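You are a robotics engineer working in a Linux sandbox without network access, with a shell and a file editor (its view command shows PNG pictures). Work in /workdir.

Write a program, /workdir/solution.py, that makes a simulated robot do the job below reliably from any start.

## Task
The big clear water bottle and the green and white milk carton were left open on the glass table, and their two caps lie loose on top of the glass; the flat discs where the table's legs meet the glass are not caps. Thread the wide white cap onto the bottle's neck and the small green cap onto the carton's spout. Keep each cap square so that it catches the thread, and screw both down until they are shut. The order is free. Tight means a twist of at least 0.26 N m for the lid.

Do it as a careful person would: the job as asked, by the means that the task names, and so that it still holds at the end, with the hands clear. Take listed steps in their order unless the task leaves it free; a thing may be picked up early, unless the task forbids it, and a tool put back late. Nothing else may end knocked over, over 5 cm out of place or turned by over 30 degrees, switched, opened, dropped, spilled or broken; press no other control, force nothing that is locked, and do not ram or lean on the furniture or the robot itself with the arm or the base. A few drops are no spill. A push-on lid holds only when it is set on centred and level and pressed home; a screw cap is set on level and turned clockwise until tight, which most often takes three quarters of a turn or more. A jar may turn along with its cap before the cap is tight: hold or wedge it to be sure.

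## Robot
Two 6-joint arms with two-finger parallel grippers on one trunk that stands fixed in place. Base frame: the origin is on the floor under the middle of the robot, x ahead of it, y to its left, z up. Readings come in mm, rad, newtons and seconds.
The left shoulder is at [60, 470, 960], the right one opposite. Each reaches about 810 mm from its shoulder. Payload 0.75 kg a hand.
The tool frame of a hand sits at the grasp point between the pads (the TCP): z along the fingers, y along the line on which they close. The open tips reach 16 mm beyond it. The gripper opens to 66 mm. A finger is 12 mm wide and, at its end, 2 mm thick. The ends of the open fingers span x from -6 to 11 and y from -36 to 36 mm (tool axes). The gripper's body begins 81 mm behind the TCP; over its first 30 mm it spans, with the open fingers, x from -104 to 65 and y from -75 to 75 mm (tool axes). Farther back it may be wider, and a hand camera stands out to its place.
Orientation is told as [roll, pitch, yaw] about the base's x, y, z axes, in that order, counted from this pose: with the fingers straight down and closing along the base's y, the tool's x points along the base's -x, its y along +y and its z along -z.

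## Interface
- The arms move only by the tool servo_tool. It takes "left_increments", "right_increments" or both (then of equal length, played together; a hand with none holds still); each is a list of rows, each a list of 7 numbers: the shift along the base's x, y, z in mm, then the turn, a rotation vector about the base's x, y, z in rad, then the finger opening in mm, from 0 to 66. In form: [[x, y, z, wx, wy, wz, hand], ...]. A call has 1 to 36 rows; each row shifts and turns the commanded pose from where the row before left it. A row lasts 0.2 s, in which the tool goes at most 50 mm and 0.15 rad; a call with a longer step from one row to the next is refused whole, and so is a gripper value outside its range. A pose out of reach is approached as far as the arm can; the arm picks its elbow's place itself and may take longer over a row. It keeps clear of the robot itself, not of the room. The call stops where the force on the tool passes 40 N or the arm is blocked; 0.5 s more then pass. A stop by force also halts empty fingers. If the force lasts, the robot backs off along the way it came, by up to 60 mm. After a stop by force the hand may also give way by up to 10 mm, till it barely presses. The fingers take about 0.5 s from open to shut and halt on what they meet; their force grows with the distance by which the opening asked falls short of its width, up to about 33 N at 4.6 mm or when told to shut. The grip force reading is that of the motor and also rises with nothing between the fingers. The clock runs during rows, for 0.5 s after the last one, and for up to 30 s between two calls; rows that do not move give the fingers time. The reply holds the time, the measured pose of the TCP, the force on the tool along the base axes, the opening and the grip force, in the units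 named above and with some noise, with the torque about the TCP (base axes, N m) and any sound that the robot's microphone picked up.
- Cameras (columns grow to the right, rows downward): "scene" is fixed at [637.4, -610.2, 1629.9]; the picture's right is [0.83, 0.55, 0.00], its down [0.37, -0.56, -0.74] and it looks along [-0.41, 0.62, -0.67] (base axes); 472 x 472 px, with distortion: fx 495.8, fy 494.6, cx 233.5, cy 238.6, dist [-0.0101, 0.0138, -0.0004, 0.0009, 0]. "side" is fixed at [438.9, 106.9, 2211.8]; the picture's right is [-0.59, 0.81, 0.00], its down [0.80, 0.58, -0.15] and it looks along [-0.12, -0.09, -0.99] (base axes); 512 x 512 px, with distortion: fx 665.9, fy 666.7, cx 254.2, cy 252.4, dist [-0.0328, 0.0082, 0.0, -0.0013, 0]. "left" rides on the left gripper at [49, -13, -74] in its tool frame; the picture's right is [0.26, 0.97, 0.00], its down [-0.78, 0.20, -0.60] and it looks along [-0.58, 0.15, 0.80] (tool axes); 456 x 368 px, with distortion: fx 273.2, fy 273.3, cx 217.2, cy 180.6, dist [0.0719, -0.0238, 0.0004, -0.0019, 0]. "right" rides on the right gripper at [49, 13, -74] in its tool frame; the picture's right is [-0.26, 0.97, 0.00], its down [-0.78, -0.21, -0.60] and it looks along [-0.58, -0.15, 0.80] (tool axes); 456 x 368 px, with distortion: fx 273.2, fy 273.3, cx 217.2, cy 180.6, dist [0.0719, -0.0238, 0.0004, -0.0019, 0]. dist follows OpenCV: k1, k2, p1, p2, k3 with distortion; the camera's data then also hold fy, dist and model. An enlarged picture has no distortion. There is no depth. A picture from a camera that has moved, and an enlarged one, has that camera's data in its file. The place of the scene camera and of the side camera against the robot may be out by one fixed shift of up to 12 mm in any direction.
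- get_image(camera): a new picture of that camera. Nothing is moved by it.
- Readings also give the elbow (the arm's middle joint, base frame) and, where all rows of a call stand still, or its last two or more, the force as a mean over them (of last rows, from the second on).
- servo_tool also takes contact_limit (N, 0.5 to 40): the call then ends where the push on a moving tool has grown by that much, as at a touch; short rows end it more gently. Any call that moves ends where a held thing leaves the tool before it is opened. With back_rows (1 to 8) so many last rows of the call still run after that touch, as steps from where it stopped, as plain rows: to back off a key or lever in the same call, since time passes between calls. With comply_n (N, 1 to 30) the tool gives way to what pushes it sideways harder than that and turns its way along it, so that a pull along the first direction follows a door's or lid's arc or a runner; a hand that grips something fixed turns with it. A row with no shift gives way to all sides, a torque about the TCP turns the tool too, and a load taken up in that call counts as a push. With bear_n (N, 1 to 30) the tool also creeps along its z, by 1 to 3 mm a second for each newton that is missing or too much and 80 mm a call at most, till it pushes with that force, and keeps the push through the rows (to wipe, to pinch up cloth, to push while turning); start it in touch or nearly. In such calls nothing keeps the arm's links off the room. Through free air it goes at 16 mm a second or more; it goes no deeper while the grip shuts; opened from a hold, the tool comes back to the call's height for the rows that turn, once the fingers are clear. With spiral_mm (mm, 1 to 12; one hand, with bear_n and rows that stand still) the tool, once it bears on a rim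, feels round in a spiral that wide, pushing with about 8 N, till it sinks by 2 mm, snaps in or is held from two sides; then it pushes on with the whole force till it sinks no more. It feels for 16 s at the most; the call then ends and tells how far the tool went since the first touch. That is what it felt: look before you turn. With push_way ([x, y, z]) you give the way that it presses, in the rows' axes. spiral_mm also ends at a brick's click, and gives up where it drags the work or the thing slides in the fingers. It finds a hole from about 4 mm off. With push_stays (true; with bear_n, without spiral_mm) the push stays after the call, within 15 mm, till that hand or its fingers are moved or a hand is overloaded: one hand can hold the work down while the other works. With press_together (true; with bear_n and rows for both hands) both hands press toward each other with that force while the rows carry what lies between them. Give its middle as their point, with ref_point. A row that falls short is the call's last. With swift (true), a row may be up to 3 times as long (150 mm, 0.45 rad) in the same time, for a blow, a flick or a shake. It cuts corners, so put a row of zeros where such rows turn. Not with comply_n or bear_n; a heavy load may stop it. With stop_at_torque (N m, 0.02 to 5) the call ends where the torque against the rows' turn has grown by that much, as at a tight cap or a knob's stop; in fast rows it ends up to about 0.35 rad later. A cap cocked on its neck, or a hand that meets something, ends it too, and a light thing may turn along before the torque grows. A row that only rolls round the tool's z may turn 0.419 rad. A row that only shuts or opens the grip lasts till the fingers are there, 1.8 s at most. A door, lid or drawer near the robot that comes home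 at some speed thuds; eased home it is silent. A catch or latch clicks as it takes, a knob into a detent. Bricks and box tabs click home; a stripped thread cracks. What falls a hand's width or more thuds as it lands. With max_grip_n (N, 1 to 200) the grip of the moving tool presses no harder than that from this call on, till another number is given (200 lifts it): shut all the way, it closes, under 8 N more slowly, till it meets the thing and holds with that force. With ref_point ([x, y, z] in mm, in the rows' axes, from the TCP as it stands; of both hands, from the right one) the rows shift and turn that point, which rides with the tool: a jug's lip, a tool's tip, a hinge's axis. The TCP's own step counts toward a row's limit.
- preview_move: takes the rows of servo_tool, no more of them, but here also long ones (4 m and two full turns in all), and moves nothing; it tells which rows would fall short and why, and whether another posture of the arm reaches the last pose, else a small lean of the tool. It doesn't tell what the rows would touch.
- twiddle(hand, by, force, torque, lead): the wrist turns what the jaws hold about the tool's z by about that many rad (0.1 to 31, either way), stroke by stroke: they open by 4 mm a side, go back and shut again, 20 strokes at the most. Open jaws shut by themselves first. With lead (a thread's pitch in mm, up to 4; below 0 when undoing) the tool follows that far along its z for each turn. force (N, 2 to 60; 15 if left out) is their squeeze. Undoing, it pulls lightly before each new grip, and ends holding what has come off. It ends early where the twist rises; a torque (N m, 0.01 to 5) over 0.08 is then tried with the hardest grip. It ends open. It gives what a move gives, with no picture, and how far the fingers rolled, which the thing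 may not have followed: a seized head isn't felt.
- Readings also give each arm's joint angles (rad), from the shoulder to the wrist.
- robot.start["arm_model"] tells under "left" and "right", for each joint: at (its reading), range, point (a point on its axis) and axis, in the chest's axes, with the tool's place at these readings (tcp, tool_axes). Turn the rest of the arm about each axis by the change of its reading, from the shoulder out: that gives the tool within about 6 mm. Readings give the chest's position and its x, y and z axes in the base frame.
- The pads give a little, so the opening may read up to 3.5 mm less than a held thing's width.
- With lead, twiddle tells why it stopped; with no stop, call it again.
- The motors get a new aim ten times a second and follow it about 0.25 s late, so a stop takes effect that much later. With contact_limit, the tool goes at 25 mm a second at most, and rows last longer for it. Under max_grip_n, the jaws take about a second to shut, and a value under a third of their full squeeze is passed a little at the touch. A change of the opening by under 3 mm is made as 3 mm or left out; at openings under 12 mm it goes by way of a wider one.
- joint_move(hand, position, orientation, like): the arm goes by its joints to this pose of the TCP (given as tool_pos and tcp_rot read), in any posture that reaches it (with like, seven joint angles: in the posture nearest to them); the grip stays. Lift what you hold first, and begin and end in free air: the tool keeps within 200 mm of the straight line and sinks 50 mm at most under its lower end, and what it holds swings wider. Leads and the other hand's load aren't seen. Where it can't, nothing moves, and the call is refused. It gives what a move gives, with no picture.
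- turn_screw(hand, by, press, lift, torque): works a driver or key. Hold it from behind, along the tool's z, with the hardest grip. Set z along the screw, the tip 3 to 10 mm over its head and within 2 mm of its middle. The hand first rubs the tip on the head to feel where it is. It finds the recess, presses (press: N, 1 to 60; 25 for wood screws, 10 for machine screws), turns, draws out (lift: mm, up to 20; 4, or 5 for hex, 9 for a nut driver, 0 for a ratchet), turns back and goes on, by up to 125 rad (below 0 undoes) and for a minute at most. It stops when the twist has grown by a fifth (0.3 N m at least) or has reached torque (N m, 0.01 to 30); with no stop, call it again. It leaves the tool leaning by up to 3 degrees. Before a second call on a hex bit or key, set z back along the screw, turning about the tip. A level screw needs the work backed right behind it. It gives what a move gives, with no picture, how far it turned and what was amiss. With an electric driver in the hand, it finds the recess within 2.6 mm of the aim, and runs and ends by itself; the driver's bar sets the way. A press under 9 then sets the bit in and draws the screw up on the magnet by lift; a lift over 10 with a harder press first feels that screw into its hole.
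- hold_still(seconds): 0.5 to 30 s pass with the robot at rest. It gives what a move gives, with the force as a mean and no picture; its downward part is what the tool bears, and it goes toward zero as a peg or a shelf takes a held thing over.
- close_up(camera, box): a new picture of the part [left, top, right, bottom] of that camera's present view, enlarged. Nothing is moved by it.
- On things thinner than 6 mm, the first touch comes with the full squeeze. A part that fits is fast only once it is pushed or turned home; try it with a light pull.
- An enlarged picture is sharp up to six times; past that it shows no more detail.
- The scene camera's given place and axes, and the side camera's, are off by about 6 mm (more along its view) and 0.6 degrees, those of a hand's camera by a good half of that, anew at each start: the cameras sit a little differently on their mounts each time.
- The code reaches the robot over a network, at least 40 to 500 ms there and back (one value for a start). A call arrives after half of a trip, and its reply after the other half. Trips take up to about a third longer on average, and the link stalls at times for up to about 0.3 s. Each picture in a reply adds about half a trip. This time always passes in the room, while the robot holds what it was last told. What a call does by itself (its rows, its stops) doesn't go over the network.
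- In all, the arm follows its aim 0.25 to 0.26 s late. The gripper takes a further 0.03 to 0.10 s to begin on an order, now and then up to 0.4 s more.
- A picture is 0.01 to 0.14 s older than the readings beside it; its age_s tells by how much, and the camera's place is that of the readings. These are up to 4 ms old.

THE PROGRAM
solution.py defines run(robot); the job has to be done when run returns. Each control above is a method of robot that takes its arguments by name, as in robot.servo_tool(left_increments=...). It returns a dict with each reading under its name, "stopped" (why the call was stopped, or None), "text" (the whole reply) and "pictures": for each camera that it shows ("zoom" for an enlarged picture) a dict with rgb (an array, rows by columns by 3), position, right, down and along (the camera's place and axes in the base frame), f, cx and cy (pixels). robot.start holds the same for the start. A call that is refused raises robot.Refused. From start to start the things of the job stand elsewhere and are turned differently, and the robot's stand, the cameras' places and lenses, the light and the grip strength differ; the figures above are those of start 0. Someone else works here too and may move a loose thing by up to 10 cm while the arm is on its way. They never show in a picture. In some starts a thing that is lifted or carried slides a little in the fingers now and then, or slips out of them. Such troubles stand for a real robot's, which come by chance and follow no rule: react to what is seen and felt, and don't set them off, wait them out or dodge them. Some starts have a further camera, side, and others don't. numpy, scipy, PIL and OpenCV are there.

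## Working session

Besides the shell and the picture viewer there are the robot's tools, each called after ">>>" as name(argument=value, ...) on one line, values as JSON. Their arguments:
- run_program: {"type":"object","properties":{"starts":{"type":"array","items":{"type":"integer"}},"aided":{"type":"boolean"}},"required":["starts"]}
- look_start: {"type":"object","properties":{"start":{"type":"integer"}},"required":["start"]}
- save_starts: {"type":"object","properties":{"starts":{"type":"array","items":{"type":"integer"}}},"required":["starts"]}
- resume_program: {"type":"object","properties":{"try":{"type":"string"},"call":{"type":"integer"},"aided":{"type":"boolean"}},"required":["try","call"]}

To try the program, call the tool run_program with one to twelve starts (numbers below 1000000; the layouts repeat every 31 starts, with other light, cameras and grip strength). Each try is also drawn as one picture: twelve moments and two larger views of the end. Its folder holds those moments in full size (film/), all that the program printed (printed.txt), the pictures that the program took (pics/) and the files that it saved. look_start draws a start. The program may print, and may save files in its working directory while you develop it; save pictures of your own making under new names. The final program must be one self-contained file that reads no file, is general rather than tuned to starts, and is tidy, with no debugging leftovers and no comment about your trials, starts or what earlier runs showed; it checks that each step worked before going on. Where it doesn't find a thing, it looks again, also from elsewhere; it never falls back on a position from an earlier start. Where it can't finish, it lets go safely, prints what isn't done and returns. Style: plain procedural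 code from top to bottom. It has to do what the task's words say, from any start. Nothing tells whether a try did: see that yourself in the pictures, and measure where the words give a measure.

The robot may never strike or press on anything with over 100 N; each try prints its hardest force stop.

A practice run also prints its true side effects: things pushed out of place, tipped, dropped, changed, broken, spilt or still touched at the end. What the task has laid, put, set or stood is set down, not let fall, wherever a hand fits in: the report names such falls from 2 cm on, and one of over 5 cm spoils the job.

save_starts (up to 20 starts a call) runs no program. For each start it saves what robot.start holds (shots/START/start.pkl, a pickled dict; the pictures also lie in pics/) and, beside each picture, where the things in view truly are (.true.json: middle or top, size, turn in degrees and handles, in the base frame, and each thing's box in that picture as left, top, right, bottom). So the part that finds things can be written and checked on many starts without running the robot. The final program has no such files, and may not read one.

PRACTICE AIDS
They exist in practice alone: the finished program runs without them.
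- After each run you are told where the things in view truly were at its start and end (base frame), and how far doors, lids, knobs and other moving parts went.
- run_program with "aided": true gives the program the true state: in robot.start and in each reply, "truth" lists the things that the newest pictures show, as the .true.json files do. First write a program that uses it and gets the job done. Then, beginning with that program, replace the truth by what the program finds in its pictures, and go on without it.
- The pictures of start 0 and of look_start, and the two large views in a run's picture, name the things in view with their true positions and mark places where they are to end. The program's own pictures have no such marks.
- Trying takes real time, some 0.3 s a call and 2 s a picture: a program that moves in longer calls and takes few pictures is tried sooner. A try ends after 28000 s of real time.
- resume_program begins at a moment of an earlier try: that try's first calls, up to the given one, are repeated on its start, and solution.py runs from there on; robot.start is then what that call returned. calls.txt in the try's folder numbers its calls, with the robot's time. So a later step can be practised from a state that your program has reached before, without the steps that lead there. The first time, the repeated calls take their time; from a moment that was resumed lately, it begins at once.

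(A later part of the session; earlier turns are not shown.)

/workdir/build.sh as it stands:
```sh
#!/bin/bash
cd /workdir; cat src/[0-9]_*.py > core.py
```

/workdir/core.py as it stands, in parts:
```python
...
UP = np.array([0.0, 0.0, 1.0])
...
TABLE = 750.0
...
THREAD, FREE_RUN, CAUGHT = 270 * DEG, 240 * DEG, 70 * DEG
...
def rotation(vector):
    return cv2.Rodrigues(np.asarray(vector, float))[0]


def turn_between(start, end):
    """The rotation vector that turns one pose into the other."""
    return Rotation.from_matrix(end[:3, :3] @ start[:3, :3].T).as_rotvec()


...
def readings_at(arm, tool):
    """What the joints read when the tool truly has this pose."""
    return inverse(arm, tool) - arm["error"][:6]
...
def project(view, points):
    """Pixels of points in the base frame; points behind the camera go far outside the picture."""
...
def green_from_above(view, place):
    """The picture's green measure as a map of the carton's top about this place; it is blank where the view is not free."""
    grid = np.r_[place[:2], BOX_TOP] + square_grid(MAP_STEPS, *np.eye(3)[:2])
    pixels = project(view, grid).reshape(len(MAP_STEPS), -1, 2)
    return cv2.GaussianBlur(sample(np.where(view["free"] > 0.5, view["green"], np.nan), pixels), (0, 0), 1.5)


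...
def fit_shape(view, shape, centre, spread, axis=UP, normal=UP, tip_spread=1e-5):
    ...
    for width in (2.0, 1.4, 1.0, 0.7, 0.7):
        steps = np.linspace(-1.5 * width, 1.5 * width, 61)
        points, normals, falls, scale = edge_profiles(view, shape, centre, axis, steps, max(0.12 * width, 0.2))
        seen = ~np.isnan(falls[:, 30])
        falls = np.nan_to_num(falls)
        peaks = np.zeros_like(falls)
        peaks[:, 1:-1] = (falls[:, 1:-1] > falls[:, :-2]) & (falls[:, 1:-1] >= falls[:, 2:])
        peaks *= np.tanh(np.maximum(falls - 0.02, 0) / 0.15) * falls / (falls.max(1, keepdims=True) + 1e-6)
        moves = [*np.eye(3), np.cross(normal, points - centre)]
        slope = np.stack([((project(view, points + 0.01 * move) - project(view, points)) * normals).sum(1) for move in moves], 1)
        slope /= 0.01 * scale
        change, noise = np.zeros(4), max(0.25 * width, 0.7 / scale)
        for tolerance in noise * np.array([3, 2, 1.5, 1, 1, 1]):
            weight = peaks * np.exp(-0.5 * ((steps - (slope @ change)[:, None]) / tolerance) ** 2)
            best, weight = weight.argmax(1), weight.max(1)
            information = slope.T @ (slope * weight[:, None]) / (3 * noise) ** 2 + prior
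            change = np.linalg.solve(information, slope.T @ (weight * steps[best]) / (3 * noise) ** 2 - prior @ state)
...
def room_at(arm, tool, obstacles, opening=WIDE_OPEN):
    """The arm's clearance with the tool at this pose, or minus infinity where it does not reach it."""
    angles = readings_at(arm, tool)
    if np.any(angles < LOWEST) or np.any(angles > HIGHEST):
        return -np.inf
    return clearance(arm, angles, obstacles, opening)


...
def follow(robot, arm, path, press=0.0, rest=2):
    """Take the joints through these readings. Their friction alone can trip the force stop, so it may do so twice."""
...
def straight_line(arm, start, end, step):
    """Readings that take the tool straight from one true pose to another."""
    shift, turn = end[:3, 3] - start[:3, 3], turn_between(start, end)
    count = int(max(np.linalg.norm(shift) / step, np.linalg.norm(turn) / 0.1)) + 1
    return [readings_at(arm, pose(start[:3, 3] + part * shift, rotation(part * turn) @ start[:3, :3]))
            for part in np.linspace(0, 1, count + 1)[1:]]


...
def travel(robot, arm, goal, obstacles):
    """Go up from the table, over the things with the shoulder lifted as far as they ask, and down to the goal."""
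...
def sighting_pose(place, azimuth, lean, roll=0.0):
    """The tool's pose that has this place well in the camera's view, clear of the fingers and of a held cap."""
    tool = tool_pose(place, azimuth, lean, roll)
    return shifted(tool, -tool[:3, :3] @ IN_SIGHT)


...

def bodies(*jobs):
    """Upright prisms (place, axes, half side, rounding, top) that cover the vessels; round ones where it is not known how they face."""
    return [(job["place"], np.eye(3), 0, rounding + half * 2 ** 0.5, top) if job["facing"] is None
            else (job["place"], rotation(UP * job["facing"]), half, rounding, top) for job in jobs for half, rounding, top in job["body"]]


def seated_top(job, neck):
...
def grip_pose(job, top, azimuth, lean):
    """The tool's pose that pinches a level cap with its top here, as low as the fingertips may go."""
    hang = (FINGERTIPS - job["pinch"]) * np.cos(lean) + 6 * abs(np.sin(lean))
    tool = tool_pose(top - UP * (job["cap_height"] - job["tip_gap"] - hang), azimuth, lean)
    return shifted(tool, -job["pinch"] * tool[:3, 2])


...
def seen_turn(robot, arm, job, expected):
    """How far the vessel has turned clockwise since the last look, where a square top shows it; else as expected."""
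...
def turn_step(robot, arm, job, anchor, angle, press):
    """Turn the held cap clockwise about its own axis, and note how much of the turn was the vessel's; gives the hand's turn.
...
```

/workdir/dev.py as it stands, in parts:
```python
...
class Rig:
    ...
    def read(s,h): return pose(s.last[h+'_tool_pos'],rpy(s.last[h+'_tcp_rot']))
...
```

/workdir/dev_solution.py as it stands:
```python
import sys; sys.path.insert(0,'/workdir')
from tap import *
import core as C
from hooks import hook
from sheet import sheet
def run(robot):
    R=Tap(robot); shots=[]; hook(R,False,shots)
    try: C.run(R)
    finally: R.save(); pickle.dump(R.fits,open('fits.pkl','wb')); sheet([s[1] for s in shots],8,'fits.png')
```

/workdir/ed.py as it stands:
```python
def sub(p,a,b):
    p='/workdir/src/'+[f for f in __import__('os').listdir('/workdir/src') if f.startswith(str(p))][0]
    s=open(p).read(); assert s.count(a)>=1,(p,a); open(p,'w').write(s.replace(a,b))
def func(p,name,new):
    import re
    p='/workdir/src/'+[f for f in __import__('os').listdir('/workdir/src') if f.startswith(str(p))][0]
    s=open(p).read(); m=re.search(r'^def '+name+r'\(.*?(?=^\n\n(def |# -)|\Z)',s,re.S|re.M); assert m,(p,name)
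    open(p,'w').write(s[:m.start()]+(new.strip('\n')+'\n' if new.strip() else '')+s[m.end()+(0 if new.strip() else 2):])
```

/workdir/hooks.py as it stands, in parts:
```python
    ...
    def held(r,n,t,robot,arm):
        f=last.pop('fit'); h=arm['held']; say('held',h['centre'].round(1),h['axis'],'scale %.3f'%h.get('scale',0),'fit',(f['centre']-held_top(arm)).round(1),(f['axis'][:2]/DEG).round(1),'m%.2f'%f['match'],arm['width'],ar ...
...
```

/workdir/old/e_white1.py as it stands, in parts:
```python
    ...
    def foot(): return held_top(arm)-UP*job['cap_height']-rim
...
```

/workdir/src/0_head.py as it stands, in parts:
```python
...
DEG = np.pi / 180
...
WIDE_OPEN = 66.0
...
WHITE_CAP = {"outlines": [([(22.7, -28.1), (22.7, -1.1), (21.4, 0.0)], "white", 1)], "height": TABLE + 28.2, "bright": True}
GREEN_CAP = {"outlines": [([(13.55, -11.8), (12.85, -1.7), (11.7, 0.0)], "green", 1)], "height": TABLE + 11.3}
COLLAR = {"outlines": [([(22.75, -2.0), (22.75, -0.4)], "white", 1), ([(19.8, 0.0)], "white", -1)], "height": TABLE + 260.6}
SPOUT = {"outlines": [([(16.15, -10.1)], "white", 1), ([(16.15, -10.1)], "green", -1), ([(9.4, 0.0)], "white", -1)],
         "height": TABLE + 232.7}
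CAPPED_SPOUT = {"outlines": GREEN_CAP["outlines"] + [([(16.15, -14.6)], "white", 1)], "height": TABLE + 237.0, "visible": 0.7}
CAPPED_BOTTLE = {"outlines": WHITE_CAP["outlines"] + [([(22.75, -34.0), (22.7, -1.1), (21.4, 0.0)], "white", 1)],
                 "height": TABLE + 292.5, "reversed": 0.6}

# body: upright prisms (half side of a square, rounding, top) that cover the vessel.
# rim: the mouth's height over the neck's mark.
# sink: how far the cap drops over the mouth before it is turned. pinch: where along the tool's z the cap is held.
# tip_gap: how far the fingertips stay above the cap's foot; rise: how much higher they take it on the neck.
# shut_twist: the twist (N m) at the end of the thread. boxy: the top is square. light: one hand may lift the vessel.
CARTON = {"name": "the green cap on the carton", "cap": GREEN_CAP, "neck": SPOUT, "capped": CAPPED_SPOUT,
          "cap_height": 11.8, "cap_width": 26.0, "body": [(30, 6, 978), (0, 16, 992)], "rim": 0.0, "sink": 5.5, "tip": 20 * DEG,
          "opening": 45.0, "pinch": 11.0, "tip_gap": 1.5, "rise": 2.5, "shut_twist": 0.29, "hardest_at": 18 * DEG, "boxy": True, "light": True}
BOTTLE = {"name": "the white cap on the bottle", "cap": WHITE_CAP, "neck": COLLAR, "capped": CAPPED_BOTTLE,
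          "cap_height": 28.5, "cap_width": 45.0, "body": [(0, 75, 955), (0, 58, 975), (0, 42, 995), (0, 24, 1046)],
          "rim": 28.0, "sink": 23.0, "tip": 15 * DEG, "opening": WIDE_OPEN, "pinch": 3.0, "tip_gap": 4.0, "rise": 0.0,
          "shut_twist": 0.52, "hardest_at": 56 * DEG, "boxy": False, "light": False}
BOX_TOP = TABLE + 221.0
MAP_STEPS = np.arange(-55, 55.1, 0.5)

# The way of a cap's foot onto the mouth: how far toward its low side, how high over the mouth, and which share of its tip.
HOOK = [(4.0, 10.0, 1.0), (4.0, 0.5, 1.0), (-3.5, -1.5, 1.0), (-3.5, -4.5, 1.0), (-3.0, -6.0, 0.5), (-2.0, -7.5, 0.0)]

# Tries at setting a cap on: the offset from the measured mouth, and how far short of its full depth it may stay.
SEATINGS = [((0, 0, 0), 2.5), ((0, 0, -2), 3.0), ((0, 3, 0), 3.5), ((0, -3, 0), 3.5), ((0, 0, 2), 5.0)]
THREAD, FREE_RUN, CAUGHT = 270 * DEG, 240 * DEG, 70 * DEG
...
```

```bash
cd /workdir && n=$(grep -n "Attempt" runs/052_start65/dbg.txt | head -1 | cut -d: -f1); sed -n "$((n-12)),$((n+50))p" runs/052_start65/dbg.txt | cut -c1-250
```

```text
[107|172]   move [-2.3 -2.6  3.3] gc[457, 146, 987] y35 t26 carton[459, 148, 867] y-35 t0
[108|175] SEATED rel 0 turned 0 along 0 gc[462, 148, 984] y33 t1 carton[460, 148, 867] y-35 t1
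[108|175] RESULT C (0, -2, 0) True
[111|179] held [ 0.3  0.  13.1] [-0.26 -0.   -0.97] scale 1.004 fit [-0.2 -0.1  0.1] [2.1 0.1] m0.76 26.0 29.5
[112|179] measure 983 ok [455.  146.3 983.2] [-2.8  1.2  0.8] m0.83 s1.00
[115|185]   move [-7.2 -1.8  4.4] gc[450, 149, 988] y33 t19 carton[456, 150, 866] y-35 t0
[119|190]   move [ 0.4 -1.   3.7] gc[457, 149, 988] y34 t19 carton[458, 149, 867] y-35 t1
[120|192] SEATED rel 0 turned 0 along 0 gc[458, 150, 984] y32 t1 carton[457, 150, 867] y-35 t1
[120|192] RESULT A (0, 0, 1.5) True
[123|196] held [ 0.3  0.  13.1] [-0.26 -0.   -0.97] scale 1.004 fit [-0.1 -0.1  0. ] [ 3. -0.] m0.76 26.0 29.4
[124|196] measure 983 ok [451.6 147.7 983.5] [-3.9  1.3  1.1] m0.80 s1.00
[125|199] STOP stopped in row 8 (left hand): the held thing left the tool; the commanded pose is now the  []
[125|199] Attempt 1 at the green cap on the carton failed: the cap slipped out of the fingers
[127|203] LET_GO  [452.1 148.  982.4] tw 0.00 rel 256 turned 0 along 0 gc[369, 173, 755] y136 t180 carton[453, 151, 866] y-35 t0
[140|235] found [(array([452., 150., 983.]), [[368.0, 170.0]]), (array([ 428.,    0., 1011.]), [[310.0, -138.0]])] gc[369, 173, 755] y136 t180 carton[453, 151, 866] y-35 t0 wc[310, -130, 764] y-90 t0 bottle[430, 0, 894] y-90 t0
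[140|235] plan left 5.0 30 40
[140|235] plan right -inf 0 0
[144|253] measure 983 ok [452.7 148.9 982.8] [ 0.7 -1.1  0.1] m0.95 s1.00
[147|258] measure 983 ok [452.4 148.1 982.5] [-0.  -0.5 -0.2] m0.67 s1.00
[150|265] measure 983 ok [452.2 148.9 982.8] [-0.3  0.3  0.1] m0.90 s1.00
[153|271] measure 983 ok [452.5 148.5 981.9] [ 0.1 -0.3 -0.8] m0.72 s1.00
[156|274] measure 983 ok [452.2 148.4 982.9] [-0.2  0.   0.4] m0.94 s1.00
[156|274] neck [452.34 148.4  982.54] err [ 1.   0.1  0.  -3.2  0.3  0.4  0.4  0.2  0. ] [ 1.2 -3.  -2.8]
[157|274] plan left 5.0 280 40
[159|280] measure 761 NO
[162|283] measure 761 ok [369.3 159.4 755.7] [  1.3 -10.6  -5.6] m0.67 s1.00
[165|284] measure 761 ok [369.3 160.5 758.1] [-0.2  1.1  0.3] m0.73 s1.00
[176|298] settle False 8 [ 2.16 -1.25  4.52] [-0.65 -0.09  0.85]
[185|307] settle False 8 [2.85 0.33 2.57] [0.01 0.14 1.39]
[195|317] held [ 0.9  0.9 10.3] [-0.64 -0.   -0.77] scale 1.013 fit [-0.4  1.1  0.5] [-0.1  0.5] m0.48 26.0 29.6
[197|319] held [ 0.9  0.9 10.3] [-0.64 -0.   -0.77] scale 1.013 fit [-0.3  0.7  0.2] [-0.1  0.3] m0.50 26.0 29.9
[197|319] FETCH_CAP  [452.3 148.4 982.5] tw 0.00 rel 256 turned 0 along 0 gc[370, 172, 771] y136 t180 carton[453, 151, 866] y-35 t0
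[200|328] held [ 1.1  0.9 11.6] [-0.64 -0.   -0.77] scale 1.013 fit [-0.9 -0.8  0.5] [0.1 0.2] m0.69 25.7 29.9
[201|328] measure 983 ok [452.4 148.3 983.6] [ 0.1 -0.1  1.1] m0.55 s1.00
[204|334]   move [-7.2 -2.7  7.5] gc[442, 145, 990] y-111 t161 carton[453, 151, 866] y-35 t0
[207|338]   move [-2.6  2.1  6.3] gc[447, 149, 989] y-111 t162 carton[455, 153, 867] y-35 t1
[209|342] UNSEATED rel 0 turned 0 along 0 gc[448, 146, 1002] y-112 t178 carton[453, 151, 866] y-35 t0
[209|342] RESULT A (0, 2, 0) False
[211|344] held [ 1.1  0.9 11.6] [-0.64 -0.   -0.77] scale 1.013 fit [-0.9 -0.9  0.5] [ 0.7 -0.4] m0.72 25.7 30.6
[212|344] measure 983 ok [452.5 148.5 983.2] [-1.1 -0.8  0.7] m0.54 s1.00
[217|352]   move [-8.5 -2.4  6.3] gc[441, 145, 989] y-111 t161 carton[453, 151, 866] y-35 t0
[218|354]   move [-2.1 -0.8  6.4] gc[447, 146, 990] y-111 t161 carton[453, 151, 866] y-35 t0
[221|359] UNSEATED rel 0 turned 0 along 0 gc[448, 145, 1002] y-112 t179 carton[453, 151, 866] y-35 t0
[221|359] RESULT B (0, 2, 0) False
[223|361] held [ 1.1  0.9 11.6] [-0.64 -0.   -0.77] scale 1.013 fit [-0.9 -0.9  0.5] [ 0.8 -0.5] m0.70 25.7 29.8
[224|361] measure 983 ok [452.4 148.7 983.4] [-0.8 -0.5  0.8] m0.54 s1.00
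[230|370]   move [-8.8 -2.5  7.5] gc[440, 145, 989] y-113 t156 carton[453, 151, 866] y-35 t0
[234|375]   move [-4.5 -0.8  6.4] gc[444, 147, 988] y-114 t156 carton[454, 152, 867] y-35 t1
[236|379] UNSEATED rel 0 turned 0 along 0 gc[448, 145, 1004] y-116 t177 carton[453, 151, 866] y-35 t0
[236|379] RESULT C (0, 2, 0) False
[238|382] held [ 1.1  0.9 11.6] [-0.64 -0.   -0.77] scale 1.013 fit [-1.7 -1.5  0.5] [1.8 0.5] m0.67 25.5 29.5
[239|382] measure 983 ok [452.5 148.7 983.4] [-0.8 -0.7  0.8] m0.54 s1.00
[241|386]   move [9.2 3.4 7.2] gc[456, 149, 996] y-113 t157 carton[453, 151, 866] y-35 t0
[243|389]   move [ 1.1 -1.6  3.3] gc[448, 144, 992] y-113 t158 carton[453, 151, 866] y-35 t0
[245|393] UNSEATED rel 0 turned 0 along 0 gc[445, 143, 1004] y-117 t179 carton[453, 151, 866] y-35 t0
[245|393] RESULT A (0, -2, 0) False
[247|395] held [ 3.5  0.9 10.3] [-0.64 -0.   -0.77] scale 1.013 fit [-0.8 -0.8  0.5] [-0.5 -1.6] m0.68 25.5 30.0
[248|395] measure 983 ok [452.4 148.5 983.2] [-0.8 -1.   0.7] m0.53 s1.00
[250|400]   move [ 8.6  2.  10.8] gc[456, 148, 999] y-116 t160 carton[453, 151, 866] y-35 t0
[253|404]   move [1.6 0.  7.5] gc[450, 146, 996] y-115 t161 carton[453, 151, 866] y-35 t0
[255|408] UNSEATED rel 0 turned 0 along 0 gc[447, 144, 1006] y-117 t179 carton[454, 151, 866] y-35 t0
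[255|408] RESULT B (0, -2, 0) False
[257|410] held [ 3.5  0.9 10.3] [-0.64 -0.   -0.77] scale 1.013 fit [-0.8 -0.8  0.4] [-0.7 -1.3] m0.67 25.5 29.7
```

```bash
cd /workdir && python - <<'EOF'
from ed import *
sub(0,'''HOOK = [(4.0, 10.0, 1.0), (4.0, 0.5, 1.0), (-3.5, -1.5, 1.0), (-3.5, -4.5, 1.0), (-3.0, -6.0, 0.5), (-2.0, -7.5, 0.0)]''',
'''HOOK = [(4.0, 10.0, 1.0), (4.0, 2.3, 1.0), (-3.5, 1.2, 1.0), (-3.5, -4.0, 0.95), (-3.0, -6.0, 0.45), (-2.0, -7.5, 0.0)]''')
sub(0,'''SEATINGS = [((0, 0, 0), 2.5), ((0, 0, -2), 3.0), ((0, 3, 0), 3.5), ((0, -3, 0), 3.5), ((0, 0, 2), 5.0)]''',
'''SEATINGS = [((0, 0, 0), 2.5), ((0, 0, -1.5), 3.0), ((0, 2.5, 0), 3.5), ((0, -2.5, 0), 3.5), ((0, 0, 1.5), 5.0)]''')
s=open('src/0_head.py').read()
a=s.index('# body: upright'); b=s.index('BOX_TOP =')
s=s[:a]+'''# body: upright prisms (half side of a square, rounding, top) that cover the vessel.
# rim: the mouth's height over the neck's mark. sink: how far the cap drops over the mouth before it is turned.
# tip: how far the cap is tipped to hook it over the mouth. pinch: where along the tool's z the cap is held.
# tip_gap: how far the fingertips stay above the cap's foot. rise: how much higher they take it on the neck.
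# shut_twist: the twist (N m) at the thread's end. hardest_at: the turn under strain from which the press is hardest.
# boxy: the vessel's top is square. light: one hand may lift the vessel by its cap.
CARTON = {"name": "the green cap on the carton", "cap": GREEN_CAP, "neck": SPOUT, "capped": CAPPED_SPOUT,
          "cap_height": 11.8, "cap_width": 26.0, "body": [(30, 6, 978), (0, 16, 992)],
          "rim": 0.0, "sink": 5.5, "tip": 24 * DEG, "opening": 45.0, "pinch": 11.0, "tip_gap": 1.5, "rise": 2.5,
          "shut_twist": 0.29, "hardest_at": 18 * DEG, "boxy": True, "light": True}
BOTTLE = {"name": "the white cap on the bottle", "cap": WHITE_CAP, "neck": COLLAR, "capped": CAPPED_BOTTLE,
          "cap_height": 28.5, "cap_width": 45.0, "body": [(0, 75, 955), (0, 58, 975), (0, 42, 995), (0, 24, 1046)],
          "rim": 28.0, "sink": 23.0, "tip": 18 * DEG, "opening": WIDE_OPEN, "pinch": 3.0, "tip_gap": 4.0, "rise": 0.0,
          "shut_twist": 0.52, "hardest_at": 56 * DEG, "boxy": False, "light": False}
'''+s[b:]
open('src/0_head.py','w').write(s)
EOF
./build.sh; awk 'length>125{print NR": "length": "$0}' core.py; python - <<'EOF'
import re,ast
s=open('/workdir/core.py').read(); t=ast.parse(s)
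names=[]
for n in t.body:
    if isinstance(n,ast.Assign):
        for x in ast.walk(n.targets[0]):
            if isinstance(x,ast.Name): names.append(x.id)
    elif isinstance(n,ast.FunctionDef): names.append(n.name)
for n in names:
    c=len(re.findall(r'\b'+n+r'\b',s))
    if c<2: print('unused',n)
for f in t.body:
    if isinstance(f,ast.FunctionDef):
        loads={x.id for x in ast.walk(f) if isinstance(x,ast.Name) and isinstance(x.ctx,ast.Load)}
        st={x.id for x in ast.walk(f) if isinstance(x,ast.Name) and isinstance(x.ctx,ast.Store)}|{a.arg for a in f.args.args}
        if st-loads-{'_'}: print(f.name,st-loads-{'_'})
EOF
grep -n -B2 "^# ---" core.py | head -60
```

```text
55: 126: CAPPED_SPOUT = {"outlines": GREEN_CAP["outlines"] + [([(16.15, -14.6)], "white", 1)], "height": TABLE + 237.0, "visible": 0.7}
442: 129:         slope = np.stack([((project(view, points + 0.01 * move) - project(view, points)) * normals).sum(1) for move in moves], 1)
599: 139:     rows = max(max(np.linalg.norm(b[:3, 3] - a[:3, 3]) / 40, np.linalg.norm(turn_between(a, b)) / 0.135) for a, b in zip(tools, tools[1:]))
753: 130:         poses = [sighting_pose(mark["place"], azimuth, lean * DEG, roll * DEG * arm["side"]) for lean in range(least_lean, 70, 5)]
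767: 136:     """Upright prisms (place, axes, half side, rounding, top) that cover the vessels; round ones where it is not known how they face."""
769: 138:             else (job["place"], rotation(UP * job["facing"]), half, rounding, top) for job in jobs for half, rounding, top in job["body"]]
797: 126:     """The first and last azimuth of the longest clockwise stroke with a cap at these places, and the elbow's best bend in it.
802: 137:     free = [all(room_at(arm, grip_pose(job, top, azimuth, lean), obstacles, job["opening"]) > 8 for top in tops) for azimuth in azimuths]
969: 136:     views = [sighting_pose(job["place"] + job["rim"] / 3 * UP, azimuth, arm["held"]["lean"]) for azimuth in (first, (first + last) / 2)]
997: 130:     merits = [np.clip(room_at(arm, poses[1], bodies(other), arm["width"]), -10, 10) + 20 * min(readings_at(arm, poses[1])[2], 1.2)
1005: 136:     follow(robot, arm, [angles for start, end in zip([against] + levelling, levelling) for angles in straight_line(arm, start, end, 3)])
1086: 131:         along = seen_turn(robot, arm, job, made if angle < 0 else strained * np.clip(job["turned"] + made - THREAD, 0, 1.5 * made))
1104: 130:     first, lifted, standing = (green_from_above(view, job["place"]) for view in (before, dict(after, pose=before["pose"]), after))
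1166: 131:         room -= turn_step(robot, arm, job, anchor, min(np.clip(THREAD - 15 * DEG - job["turned"], 7 * DEG, 20 * DEG), room), press)
1179: 129:     """Run the cap down in strokes and wring it shut. The leaning hand wrings while its elbow unbends, which it does smoothly."""
97-
98-
99:# ---------------------------------------------------------------- geometry and kinematics
--
218-    """What the joints read when the tool truly has this pose."""
219-    return inverse(arm, tool) - arm["error"][:6]
220:# ---------------------------------------------------------------- pictures
--
454-
455-
456:# ---------------------------------------------------------------- calibration of arm and hand camera
--
530-
531-
532:# ---------------------------------------------------------------- motion
--
661-
662-
663:# ---------------------------------------------------------------- looking
--
762-
763-
764:# ---------------------------------------------------------------- planning
--
843-
844-
845:# ---------------------------------------------------------------- taking a cap and setting it on
--
1013-
1014-
1015:# ---------------------------------------------------------------- screwing
--
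1211-
1212-
1213:# ---------------------------------------------------------------- the job
```

```bash
cd /workdir && printf '\n\n' >> src/1_geometry.py && python - <<'EOF'
from ed import *
sub(0,'''("white", 1)], "height": TABLE + 237.0'''[0:0]+'''CAPPED_SPOUT = {"outlines": GREEN_CAP["outlines"] + [([(16.15, -14.6)], "white", 1)], "height": TABLE + 237.0, "visible": 0.7}''',
'''CAPPED_SPOUT = {"outlines": GREEN_CAP["outlines"] + [([(16.15, -14.6)], "white", 1)],
                "height": TABLE + 237.0, "visible": 0.7}''')
sub(2,'''        slope = np.stack([((project(view, points + 0.01 * move) - project(view, points)) * normals).sum(1) for move in moves], 1)
        slope /= 0.01 * scale
''','''        shifts = [project(view, points + 0.01 * way) - project(view, points) for way in ways]
        slope = np.stack([(shift * normals).sum(1) for shift in shifts], 1) / (0.01 * scale)
''')
sub(2,'''        moves = [*np.eye(3), np.cross(normal, points - centre)]''','''        ways = [*np.eye(3), np.cross(normal, points - centre)]''')
sub(4,'''    rows = max(max(np.linalg.norm(b[:3, 3] - a[:3, 3]) / 40, np.linalg.norm(turn_between(a, b)) / 0.135) for a, b in zip(tools, tools[1:]))
''','''    rows = max(max(np.linalg.norm(after[:3, 3] - before[:3, 3]) / 40, np.linalg.norm(turn_between(before, after)) / 0.135)
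               for before, after in zip(tools, tools[1:]))
''')
sub(5,'''        poses = [sighting_pose(mark["place"], azimuth, lean * DEG, roll * DEG * arm["side"]) for lean in range(least_lean, 70, 5)]
''','''        leans = np.arange(least_lean, 70, 5) * DEG
        poses = [sighting_pose(mark["place"], azimuth, lean, roll * DEG * arm["side"]) for lean in leans]
''')
func(6,'bodies','''def bodies(*jobs):
    """Upright prisms (place, axes, half side, rounding, top) that cover the vessels; round while their facing is unknown."""
    return [(job["place"], np.eye(3), 0, rounding + half * 2 ** 0.5, top) if job["facing"] is None
            else (job["place"], rotation(UP * job["facing"]), half, rounding, top)
            for job in jobs for half, rounding, top in job["body"]]
''')
sub(6,'''    """The first and last azimuth of the longest clockwise stroke with a cap at these places, and the elbow's best bend in it.''',
'''    """The first and last azimuth of the longest clockwise stroke with a cap at these places, and the elbow's best bend.''')
sub(6,'''    free = [all(room_at(arm, grip_pose(job, top, azimuth, lean), obstacles, job["opening"]) > 8 for top in tops) for azimuth in azimuths]
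''','''    free = [all(room_at(arm, grip_pose(job, top, azimuth, lean), obstacles, job["opening"]) > 8 for top in tops)
            for azimuth in azimuths]
''')
sub(7,'''    views = [sighting_pose(job["place"] + job["rim"] / 3 * UP, azimuth, arm["held"]["lean"]) for azimuth in (first, (first + last) / 2)]
    travel(robot, arm, views[bool(room_at(arm, views[0], bodies(job, other), arm["width"]) < 8)], bodies(job, other))
''','''    middle = job["place"] + job["rim"] / 3 * UP
    goal = sighting_pose(middle, first, arm["held"]["lean"])
    if room_at(arm, goal, bodies(job, other), arm["width"]) < 8:
        goal = sighting_pose(middle, (first + last) / 2, arm["held"]["lean"])
    travel(robot, arm, goal, bodies(job, other))
''')
sub(7,'''    merits = [np.clip(room_at(arm, poses[1], bodies(other), arm["width"]), -10, 10) + 20 * min(readings_at(arm, poses[1])[2], 1.2)
              for poses in hooks]
''','''    merits = [np.clip(room_at(arm, poses[1], bodies(other), arm["width"]), -10, 10)
              + 20 * min(readings_at(arm, poses[1])[2], 1.2) for poses in hooks]
''')
sub(7,'''    follow(robot, arm, [angles for start, end in zip([against] + levelling, levelling) for angles in straight_line(arm, start, end, 3)])
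''','''    stages = [straight_line(arm, start, end, 3) for start, end in zip([against] + levelling, levelling)]
    follow(robot, arm, sum(stages, []))
''')
sub(8,'''        along = seen_turn(robot, arm, job, made if angle < 0 else strained * np.clip(job["turned"] + made - THREAD, 0, 1.5 * made))
''','''        beyond_thread = np.clip(job["turned"] + made - THREAD, 0, 1.5 * made)
        along = seen_turn(robot, arm, job, made if angle < 0 else strained * beyond_thread)
''')
sub(8,'''    first, lifted, standing = (green_from_above(view, job["place"]) for view in (before, dict(after, pose=before["pose"]), after))
''','''    views = before, dict(after, pose=before["pose"]), after
    first, lifted, standing = (green_from_above(view, job["place"]) for view in views)
''')
sub(8,'''        room -= turn_step(robot, arm, job, anchor, min(np.clip(THREAD - 15 * DEG - job["turned"], 7 * DEG, 20 * DEG), room), press)
''','''        step = np.clip(THREAD - 15 * DEG - job["turned"], 7 * DEG, 20 * DEG)
        room -= turn_step(robot, arm, job, anchor, min(step, room), press)
''')
sub(8,'''    """Run the cap down in strokes and wring it shut. The leaning hand wrings while its elbow unbends, which it does smoothly."""''',
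'''    """Run the cap down in strokes and wring it shut. A leaning hand wrings while its elbow unbends, which is smooth."""''')
EOF
./build.sh; awk 'length>125{print NR": "length": "$0}' core.py; python -c "import core"; cp dev_solution.py solution.py
```

```text
(no output)
```

>>> run_program(starts=[94,96,105,108,110,120], aided=true)

```text
start 94: the program ran to its end; ended at 466 s after 295 calls; force stops 0; side effects: none; picture: runs/053_start94/film.png
truly, at the start (base frame, mm): big water bottle middle [430.0, -50.0, 894.0], turned -90.0 degrees; milk carton middle [480.0, 134.0, 866.0], turned 97.0 degrees; lid middle [310.0, -180.0, 764.0], turned -90.0 degrees; lid middle [290.0, 50.0, 755.0], turned -90.0 degrees
truly, at the end (base frame, mm): big water bottle middle [427.0, -47.0, 894.0], turned -90.0 degrees; milk carton middle [461.0, 156.0, 866.0], turned 95.0 degrees; lid middle [461.0, 156.0, 981.0], turned 107.0 degrees
Done: the green cap on the carton is shut, with a twist of 0.43 N m.
Done: the white cap on the bottle is shut, with a twist of 0.66 N m.

start 96: the program ran to its end; ended at 459 s after 278 calls; force stops 0; side effects: none; picture: runs/053_start96/film.png
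truly, at the start (base frame, mm): big water bottle middle [430.0, 0.0, 894.0], turned -90.0 degrees; milk carton middle [467.0, 146.0, 866.0], turned -35.0 degrees; lid middle [310.0, -130.0, 764.0], turned -90.0 degrees; lid middle [290.0, 100.0, 755.0], turned -90.0 degrees
truly, at the end (base frame, mm): big water bottle middle [439.0, -7.0, 894.0], turned -73.0 degrees; milk carton middle [445.0, 163.0, 866.0], turned -37.0 degrees; lid middle [445.0, 163.0, 981.0], turned 103.0 degrees
Done: the green cap on the carton is shut, with a twist of 0.38 N m.
Done: the white cap on the bottle is shut, with a twist of 0.57 N m.

start 105: the program ran to its end; ended at 336 s after 224 calls; force stops 1, the hardest at 40 N; side effects: none; picture: runs/053_start105/film.png
truly, at the start (base frame, mm): big water bottle middle [430.0, 50.0, 894.0], turned -90.0 degrees; milk carton middle [525.0, 255.0, 866.0], turned 171.0 degrees; lid middle [290.0, 150.0, 755.0], turned -90.0 degrees
truly, at the end (base frame, mm): big water bottle middle [430.0, 48.0, 894.0], turned -89.0 degrees; milk carton middle [508.0, 267.0, 866.0], turned 170.0 degrees; lid middle [508.0, 267.0, 981.0], turned 114.0 degrees
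Done: the green cap on the carton is shut, with a twist of 0.35 N m.
Done: the white cap on the bottle is shut, with a twist of 0.65 N m.

start 108: the program ran to its end; ended at 465 s after 282 calls; force stops 0; side effects: none; picture: runs/053_start108/film.png
truly, at the start (base frame, mm): big water bottle middle [430.0, 0.0, 894.0], turned -90.0 degrees; milk carton middle [510.0, 250.0, 866.0], turned -143.0 degrees; lid middle [290.0, 100.0, 755.0], turned -90.0 degrees
truly, at the end (base frame, mm): big water bottle middle [424.0, 5.0, 894.0], turned -81.0 degrees; milk carton middle [492.0, 255.0, 866.0], turned -144.0 degrees; lid middle [492.0, 255.0, 981.0], turned 72.0 degrees
Done: the green cap on the carton is shut, with a twist of 0.35 N m.
Done: the white cap on the bottle is shut, with a twist of 0.46 N m.

start 110: the program ran to its end; ended at 405 s after 270 calls; force stops 0; side effects: none; picture: runs/053_start110/film.png
truly, at the start (base frame, mm): big water bottle middle [430.0, 0.0, 894.0], turned -90.0 degrees; milk carton middle [474.0, 165.0, 866.0], turned -162.0 degrees; lid middle [310.0, -130.0, 764.0], turned -90.0 degrees; lid middle [290.0, 100.0, 755.0], turned -90.0 degrees
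truly, at the end (base frame, mm): big water bottle middle [432.0, -1.0, 894.0], turned -85.0 degrees; milk carton middle [459.0, 180.0, 866.0], turned -164.0 degrees; lid middle [459.0, 180.0, 981.0], turned 103.0 degrees
Done: the green cap on the carton is shut, with a twist of 0.40 N m.
Done: the white cap on the bottle is shut, with a twist of 0.62 N m.

start 120: the program ran to its end; ended at 416 s after 282 calls; force stops 3, the hardest at 40 N; side effects: none; picture: runs/053_start120/film.png
truly, at the start (base frame, mm): big water bottle middle [430.0, 0.0, 894.0], turned -90.0 degrees; milk carton middle [444.0, 128.0, 866.0], turned 10.0 degrees; lid middle [310.0, -130.0, 764.0], turned -90.0 degrees; lid middle [290.0, 100.0, 755.0], turned -90.0 degrees
truly, at the end (base frame, mm): big water bottle middle [427.0, -17.0, 894.0], turned -92.0 degrees; milk carton middle [432.0, 147.0, 866.0], turned 8.0 degrees; lid middle [432.0, 147.0, 981.0], turned 98.0 degrees
Done: the green cap on the carton is shut, with a twist of 0.41 N m.
Done: the white cap on the bottle is shut, with a twist of 0.55 N m.
```

```bash
cd /workdir; cp core.py core53.py; for s in 94 96 105 108 110 120; do echo == $s; grep -h "SEATED\|WRING\|LEAVE\|STOP\|Attempt\|HANGS" runs/053_start$s/dbg.txt | cut -c1-190; done
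```

```text
== 94
[68|113] UNSEATED rel 0 turned 0 along 0 gc[480, 135, 1002] y18 t1 carton[480, 134, 866] y97 t0
[77|128] UNSEATED rel 0 turned 0 along 0 gc[479, 132, 1001] y17 t1 carton[480, 134, 866] y97 t0
[90|148] SEATED rel 0 turned 0 along 0 gc[480, 133, 984] y21 t0 carton[480, 134, 867] y98 t0
[99|159] HANGS_ON True [473.6 124.7 991.5] tw 0.00 rel 66 turned 69 along 12 gc[482, 137, 1000] y-58 t1 carton[481, 137, 883] y85 t0
[160|240] WRING  [449.7 149.1 989.2] tw 0.43 rel 272 turned 279 along 37 gc[456, 155, 981] y70 t0 carton[456, 155, 866] y59 t0
[169|250] LEAVE_AS_FOUND  [455.2 150.3 989.5] tw 0.43 rel 271 turned 278 along 1 gc[461, 156, 981] y107 t0 carton[461, 156, 866] y95 t0
[229|351] SEATED rel 0 turned 0 along 0 wc[431, -48, 1031] y-137 t0 bottle[431, -49, 894] y-89 t0
[289|453] WRING  [ 426.8  -40.8 1042.6] tw 0.66 rel 270 turned 270 along 31 wc[424, -46, 1027] y-78 t0 bottle[424, -46, 894] y-120 t0
[294|461] LEAVE_AS_FOUND  [ 427.9  -42.3 1041.8] tw 0.66 rel 270 turned 270 along 0 wc[427, -47, 1027] y-48 t0 bottle[427, -47, 894] y-90 t0
== 96
[47|91] SEATED rel 0 turned 0 along 0 gc[469, 146, 984] y16 t1 carton[468, 146, 867] y-35 t1
[56|101] HANGS_ON True [469.7 141.5 988. ] tw 0.00 rel 79 turned 78 along 2 gc[471, 149, 999] y-65 t1 carton[469, 150, 883] y-37 t1
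[116|182] WRING  [444.3 166.  987.1] tw 0.38 rel 271 turned 274 along 28 gc[445, 169, 981] y77 t0 carton[445, 169, 866] y-63 t0
[123|191] LEAVE_AS_FOUND  [444.3 160.3 987.1] tw 0.38 rel 271 turned 273 along 3 gc[445, 163, 981] y103 t0 carton[445, 163, 866] y-37 t0
[172|278] SEATED rel 0 turned 0 along 0 wc[430, 0, 1031] y-123 t0 bottle[431, 0, 894] y-89 t0
[232|382] WRING  [ 432.9    0.9 1042.9] tw 0.57 rel 270 turned 270 along 26 wc[431, -3, 1027] y-54 t0 bottle[431, -3, 894] y-110 t0
[250|412] WRING  [ 434.1    0.9 1041.3] tw 0.57 rel 270 turned 280 along 36 wc[432, -4, 1027] y-64 t0 bottle[432, -4, 894] y-120 t0
[269|439] WRING  [ 435.3    2.6 1041.3] tw 0.57 rel 270 turned 284 along 59 wc[433, -3, 1027] y-75 t0 bottle[433, -3, 894] y-131 t0
[277|453] LEAVE_AS_FOUND  [ 440.    -3.4 1041.6] tw 0.57 rel 270 turned 284 along 0 wc[439, -7, 1027] y-17 t0 bottle[439, -7, 894] y-73 t0
== 105
[47|82] SEATED rel 0 turned 0 along 0 gc[528, 254, 984] y26 t1 carton[527, 255, 867] y172 t1
[56|91] HANGS_ON True [541.  252.6 989.1] tw 0.00 rel 69 turned 71 along 9 gc[528, 255, 996] y-52 t1 carton[528, 256, 880] y163 t0
[107|157] STOP stopped in row 2 (left hand): the force on the tool passed its limit at 40 N (the readings []
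[113|162] WRING  [518.3 266.1 987.6] tw 0.35 rel 271 turned 278 along 32 gc[506, 268, 981] y83 t0 carton[506, 268, 866] y140 t0
[120|170] LEAVE_AS_FOUND  [519.2 265.  989.1] tw 0.35 rel 270 turned 278 along 1 gc[508, 267, 981] y114 t0 carton[508, 267, 866] y170 t0
[162|234] SEATED rel 0 turned 0 along 0 wc[431, 49, 1031] y-47 t0 bottle[431, 49, 894] y-90 t0
[218|323] WRING  [ 443.6   50.1 1042.6] tw 0.65 rel 271 turned 270 along 24 wc[433, 51, 1027] y20 t0 bottle[433, 51, 894] y-112 t0
[223|331] LEAVE_AS_FOUND  [ 439.8   47.4 1042.4] tw 0.65 rel 271 turned 270 along 1 wc[430, 48, 1027] y43 t0 bottle[430, 48, 894] y-89 t0
== 108
[59|104] SEATED rel 0 turned 0 along 0 gc[511, 249, 984] y-17 t0 carton[510, 250, 867] y-143 t0
[68|115] HANGS_ON True [506.3 240.2 988.8] tw 0.00 rel 78 turned 79 along 1 gc[513, 250, 999] y-96 t1 carton[512, 251, 882] y-144 t1
[125|190] WRING  [487.3 248.  987.6] tw 0.35 rel 271 turned 284 along 16 gc[492, 257, 981] y56 t0 carton[492, 257, 866] y-159 t0
[132|198] LEAVE_AS_FOUND  [487.3 245.9 986.8] tw 0.35 rel 270 turned 284 along 1 gc[492, 255, 981] y72 t0 carton[492, 255, 866] y-144 t0
[184|293] SEATED rel 0 turned 0 along 0 wc[431, 2, 1031] y-162 t0 bottle[430, 1, 894] y-90 t0
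[245|399] WRING  [ 420.8    4.  1042.1] tw 0.46 rel 270 turned 270 along 37 wc[429, 4, 1027] y-108 t0 bottle[429, 4, 894] y-126 t0
[258|422] WRING  [ 420.4    3.3 1041.9] tw 0.46 rel 270 turned 283 along 37 wc[429, 3, 1027] y-112 t0 bottle[429, 3, 894] y-130 t0
[273|446] WRING  [ 417.4    3.8 1041.6] tw 0.46 rel 270 turned 287 along 64 wc[426, 5, 1027] y-125 t0 bottle[426, 5, 894] y-143 t0
[281|459] LEAVE_AS_FOUND  [ 415.2    5.2 1042.5] tw 0.46 rel 270 turned 287 along 1 wc[424, 5, 1027] y-63 t0 bottle[424, 5, 894] y-81 t0
== 110
[61|100] SEATED rel 0 turned 0 along 0 gc[476, 162, 984] y15 t1 carton[476, 163, 867] y-162 t0
[70|110] HANGS_ON True [488.5 158.8 988.7] tw 0.00 rel 70 turned 70 along 10 gc[479, 165, 996] y-63 t1 carton[477, 165, 880] y-170 t1
[143|197] WRING  [465.7 176.3 987.6] tw 0.40 rel 271 turned 281 along 40 gc[456, 179, 981] y63 t0 carton[456, 179, 866] y157 t0
[152|206] LEAVE_AS_FOUND  [468.4 175.9 988. ] tw 0.40 rel 270 turned 280 along 1 gc[459, 180, 981] y103 t0 carton[459, 180, 866] y-164 t0
[204|292] SEATED rel 0 turned 0 along 0 wc[430, 0, 1031] y-118 t0 bottle[430, 0, 894] y-90 t0
[263|390] WRING  [ 427.8    3.7 1042.7] tw 0.62 rel 271 turned 270 along 37 wc[431, 1, 1027] y-62 t0 bottle[431, 1, 894] y-123 t0
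[269|400] LEAVE_AS_FOUND  [ 426.7    0.9 1042.2] tw 0.62 rel 271 turned 270 along -0 wc[432, -1, 1027] y-24 t0 bottle[432, -1, 894] y-85 t0
== 120
[48|83] SEATED rel 0 turned 0 along 0 gc[448, 128, 984] y10 t1 carton[446, 128, 867] y10 t1
[57|93] HANGS_ON True [454.2 130.4 988.5] tw 0.00 rel 69 turned 70 along 10 gc[450, 129, 1001] y-70 t1 carton[451, 130, 885] y-1 t1
[114|165] STOP stopped in row 3 (left hand): the force on the tool passed its limit at 40 N (the readings []
[117|168] STOP stopped in row 2 (left hand): the force on the tool passed its limit at 40 N (the readings []
[119|170] STOP stopped in row 3 (left hand): the force on the tool passed its limit at 40 N (the readings []
[130|179] WRING  [437.4 152.8 987.8] tw 0.41 rel 271 turned 274 along 45 gc[431, 150, 981] y53 t0 carton[431, 150, 866] y-36 t0
[139|189] LEAVE_AS_FOUND  [437.4 149.2 987.4] tw 0.41 rel 270 turned 273 along 1 gc[432, 147, 981] y98 t0 carton[432, 147, 866] y8 t0
[196|279] UNSEATED rel 0 turned 0 along 0 wc[429, -6, 1057] y-109 t0 bottle[424, -11, 894] y-90 t0
[209|298] UNSEATED rel 0 turned 0 along 0 wc[425, -18, 1066] y-109 t1 bottle[422, -21, 894] y-90 t0
[220|314] SEATED rel 0 turned 0 along 0 wc[422, -20, 1031] y-108 t0 bottle[422, -21, 894] y-90 t0
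[276|403] WRING  [ 421.   -13.8 1042.6] tw 0.55 rel 272 turned 270 along 33 wc[423, -16, 1027] y-52 t0 bottle[423, -16, 894] y-122 t0
[281|411] LEAVE_AS_FOUND  [ 423.8  -16.7 1042.4] tw 0.55 rel 271 turned 270 along 1 wc[427, -17, 1027] y-21 t0 bottle[427, -17, 894] y-92 t0
```

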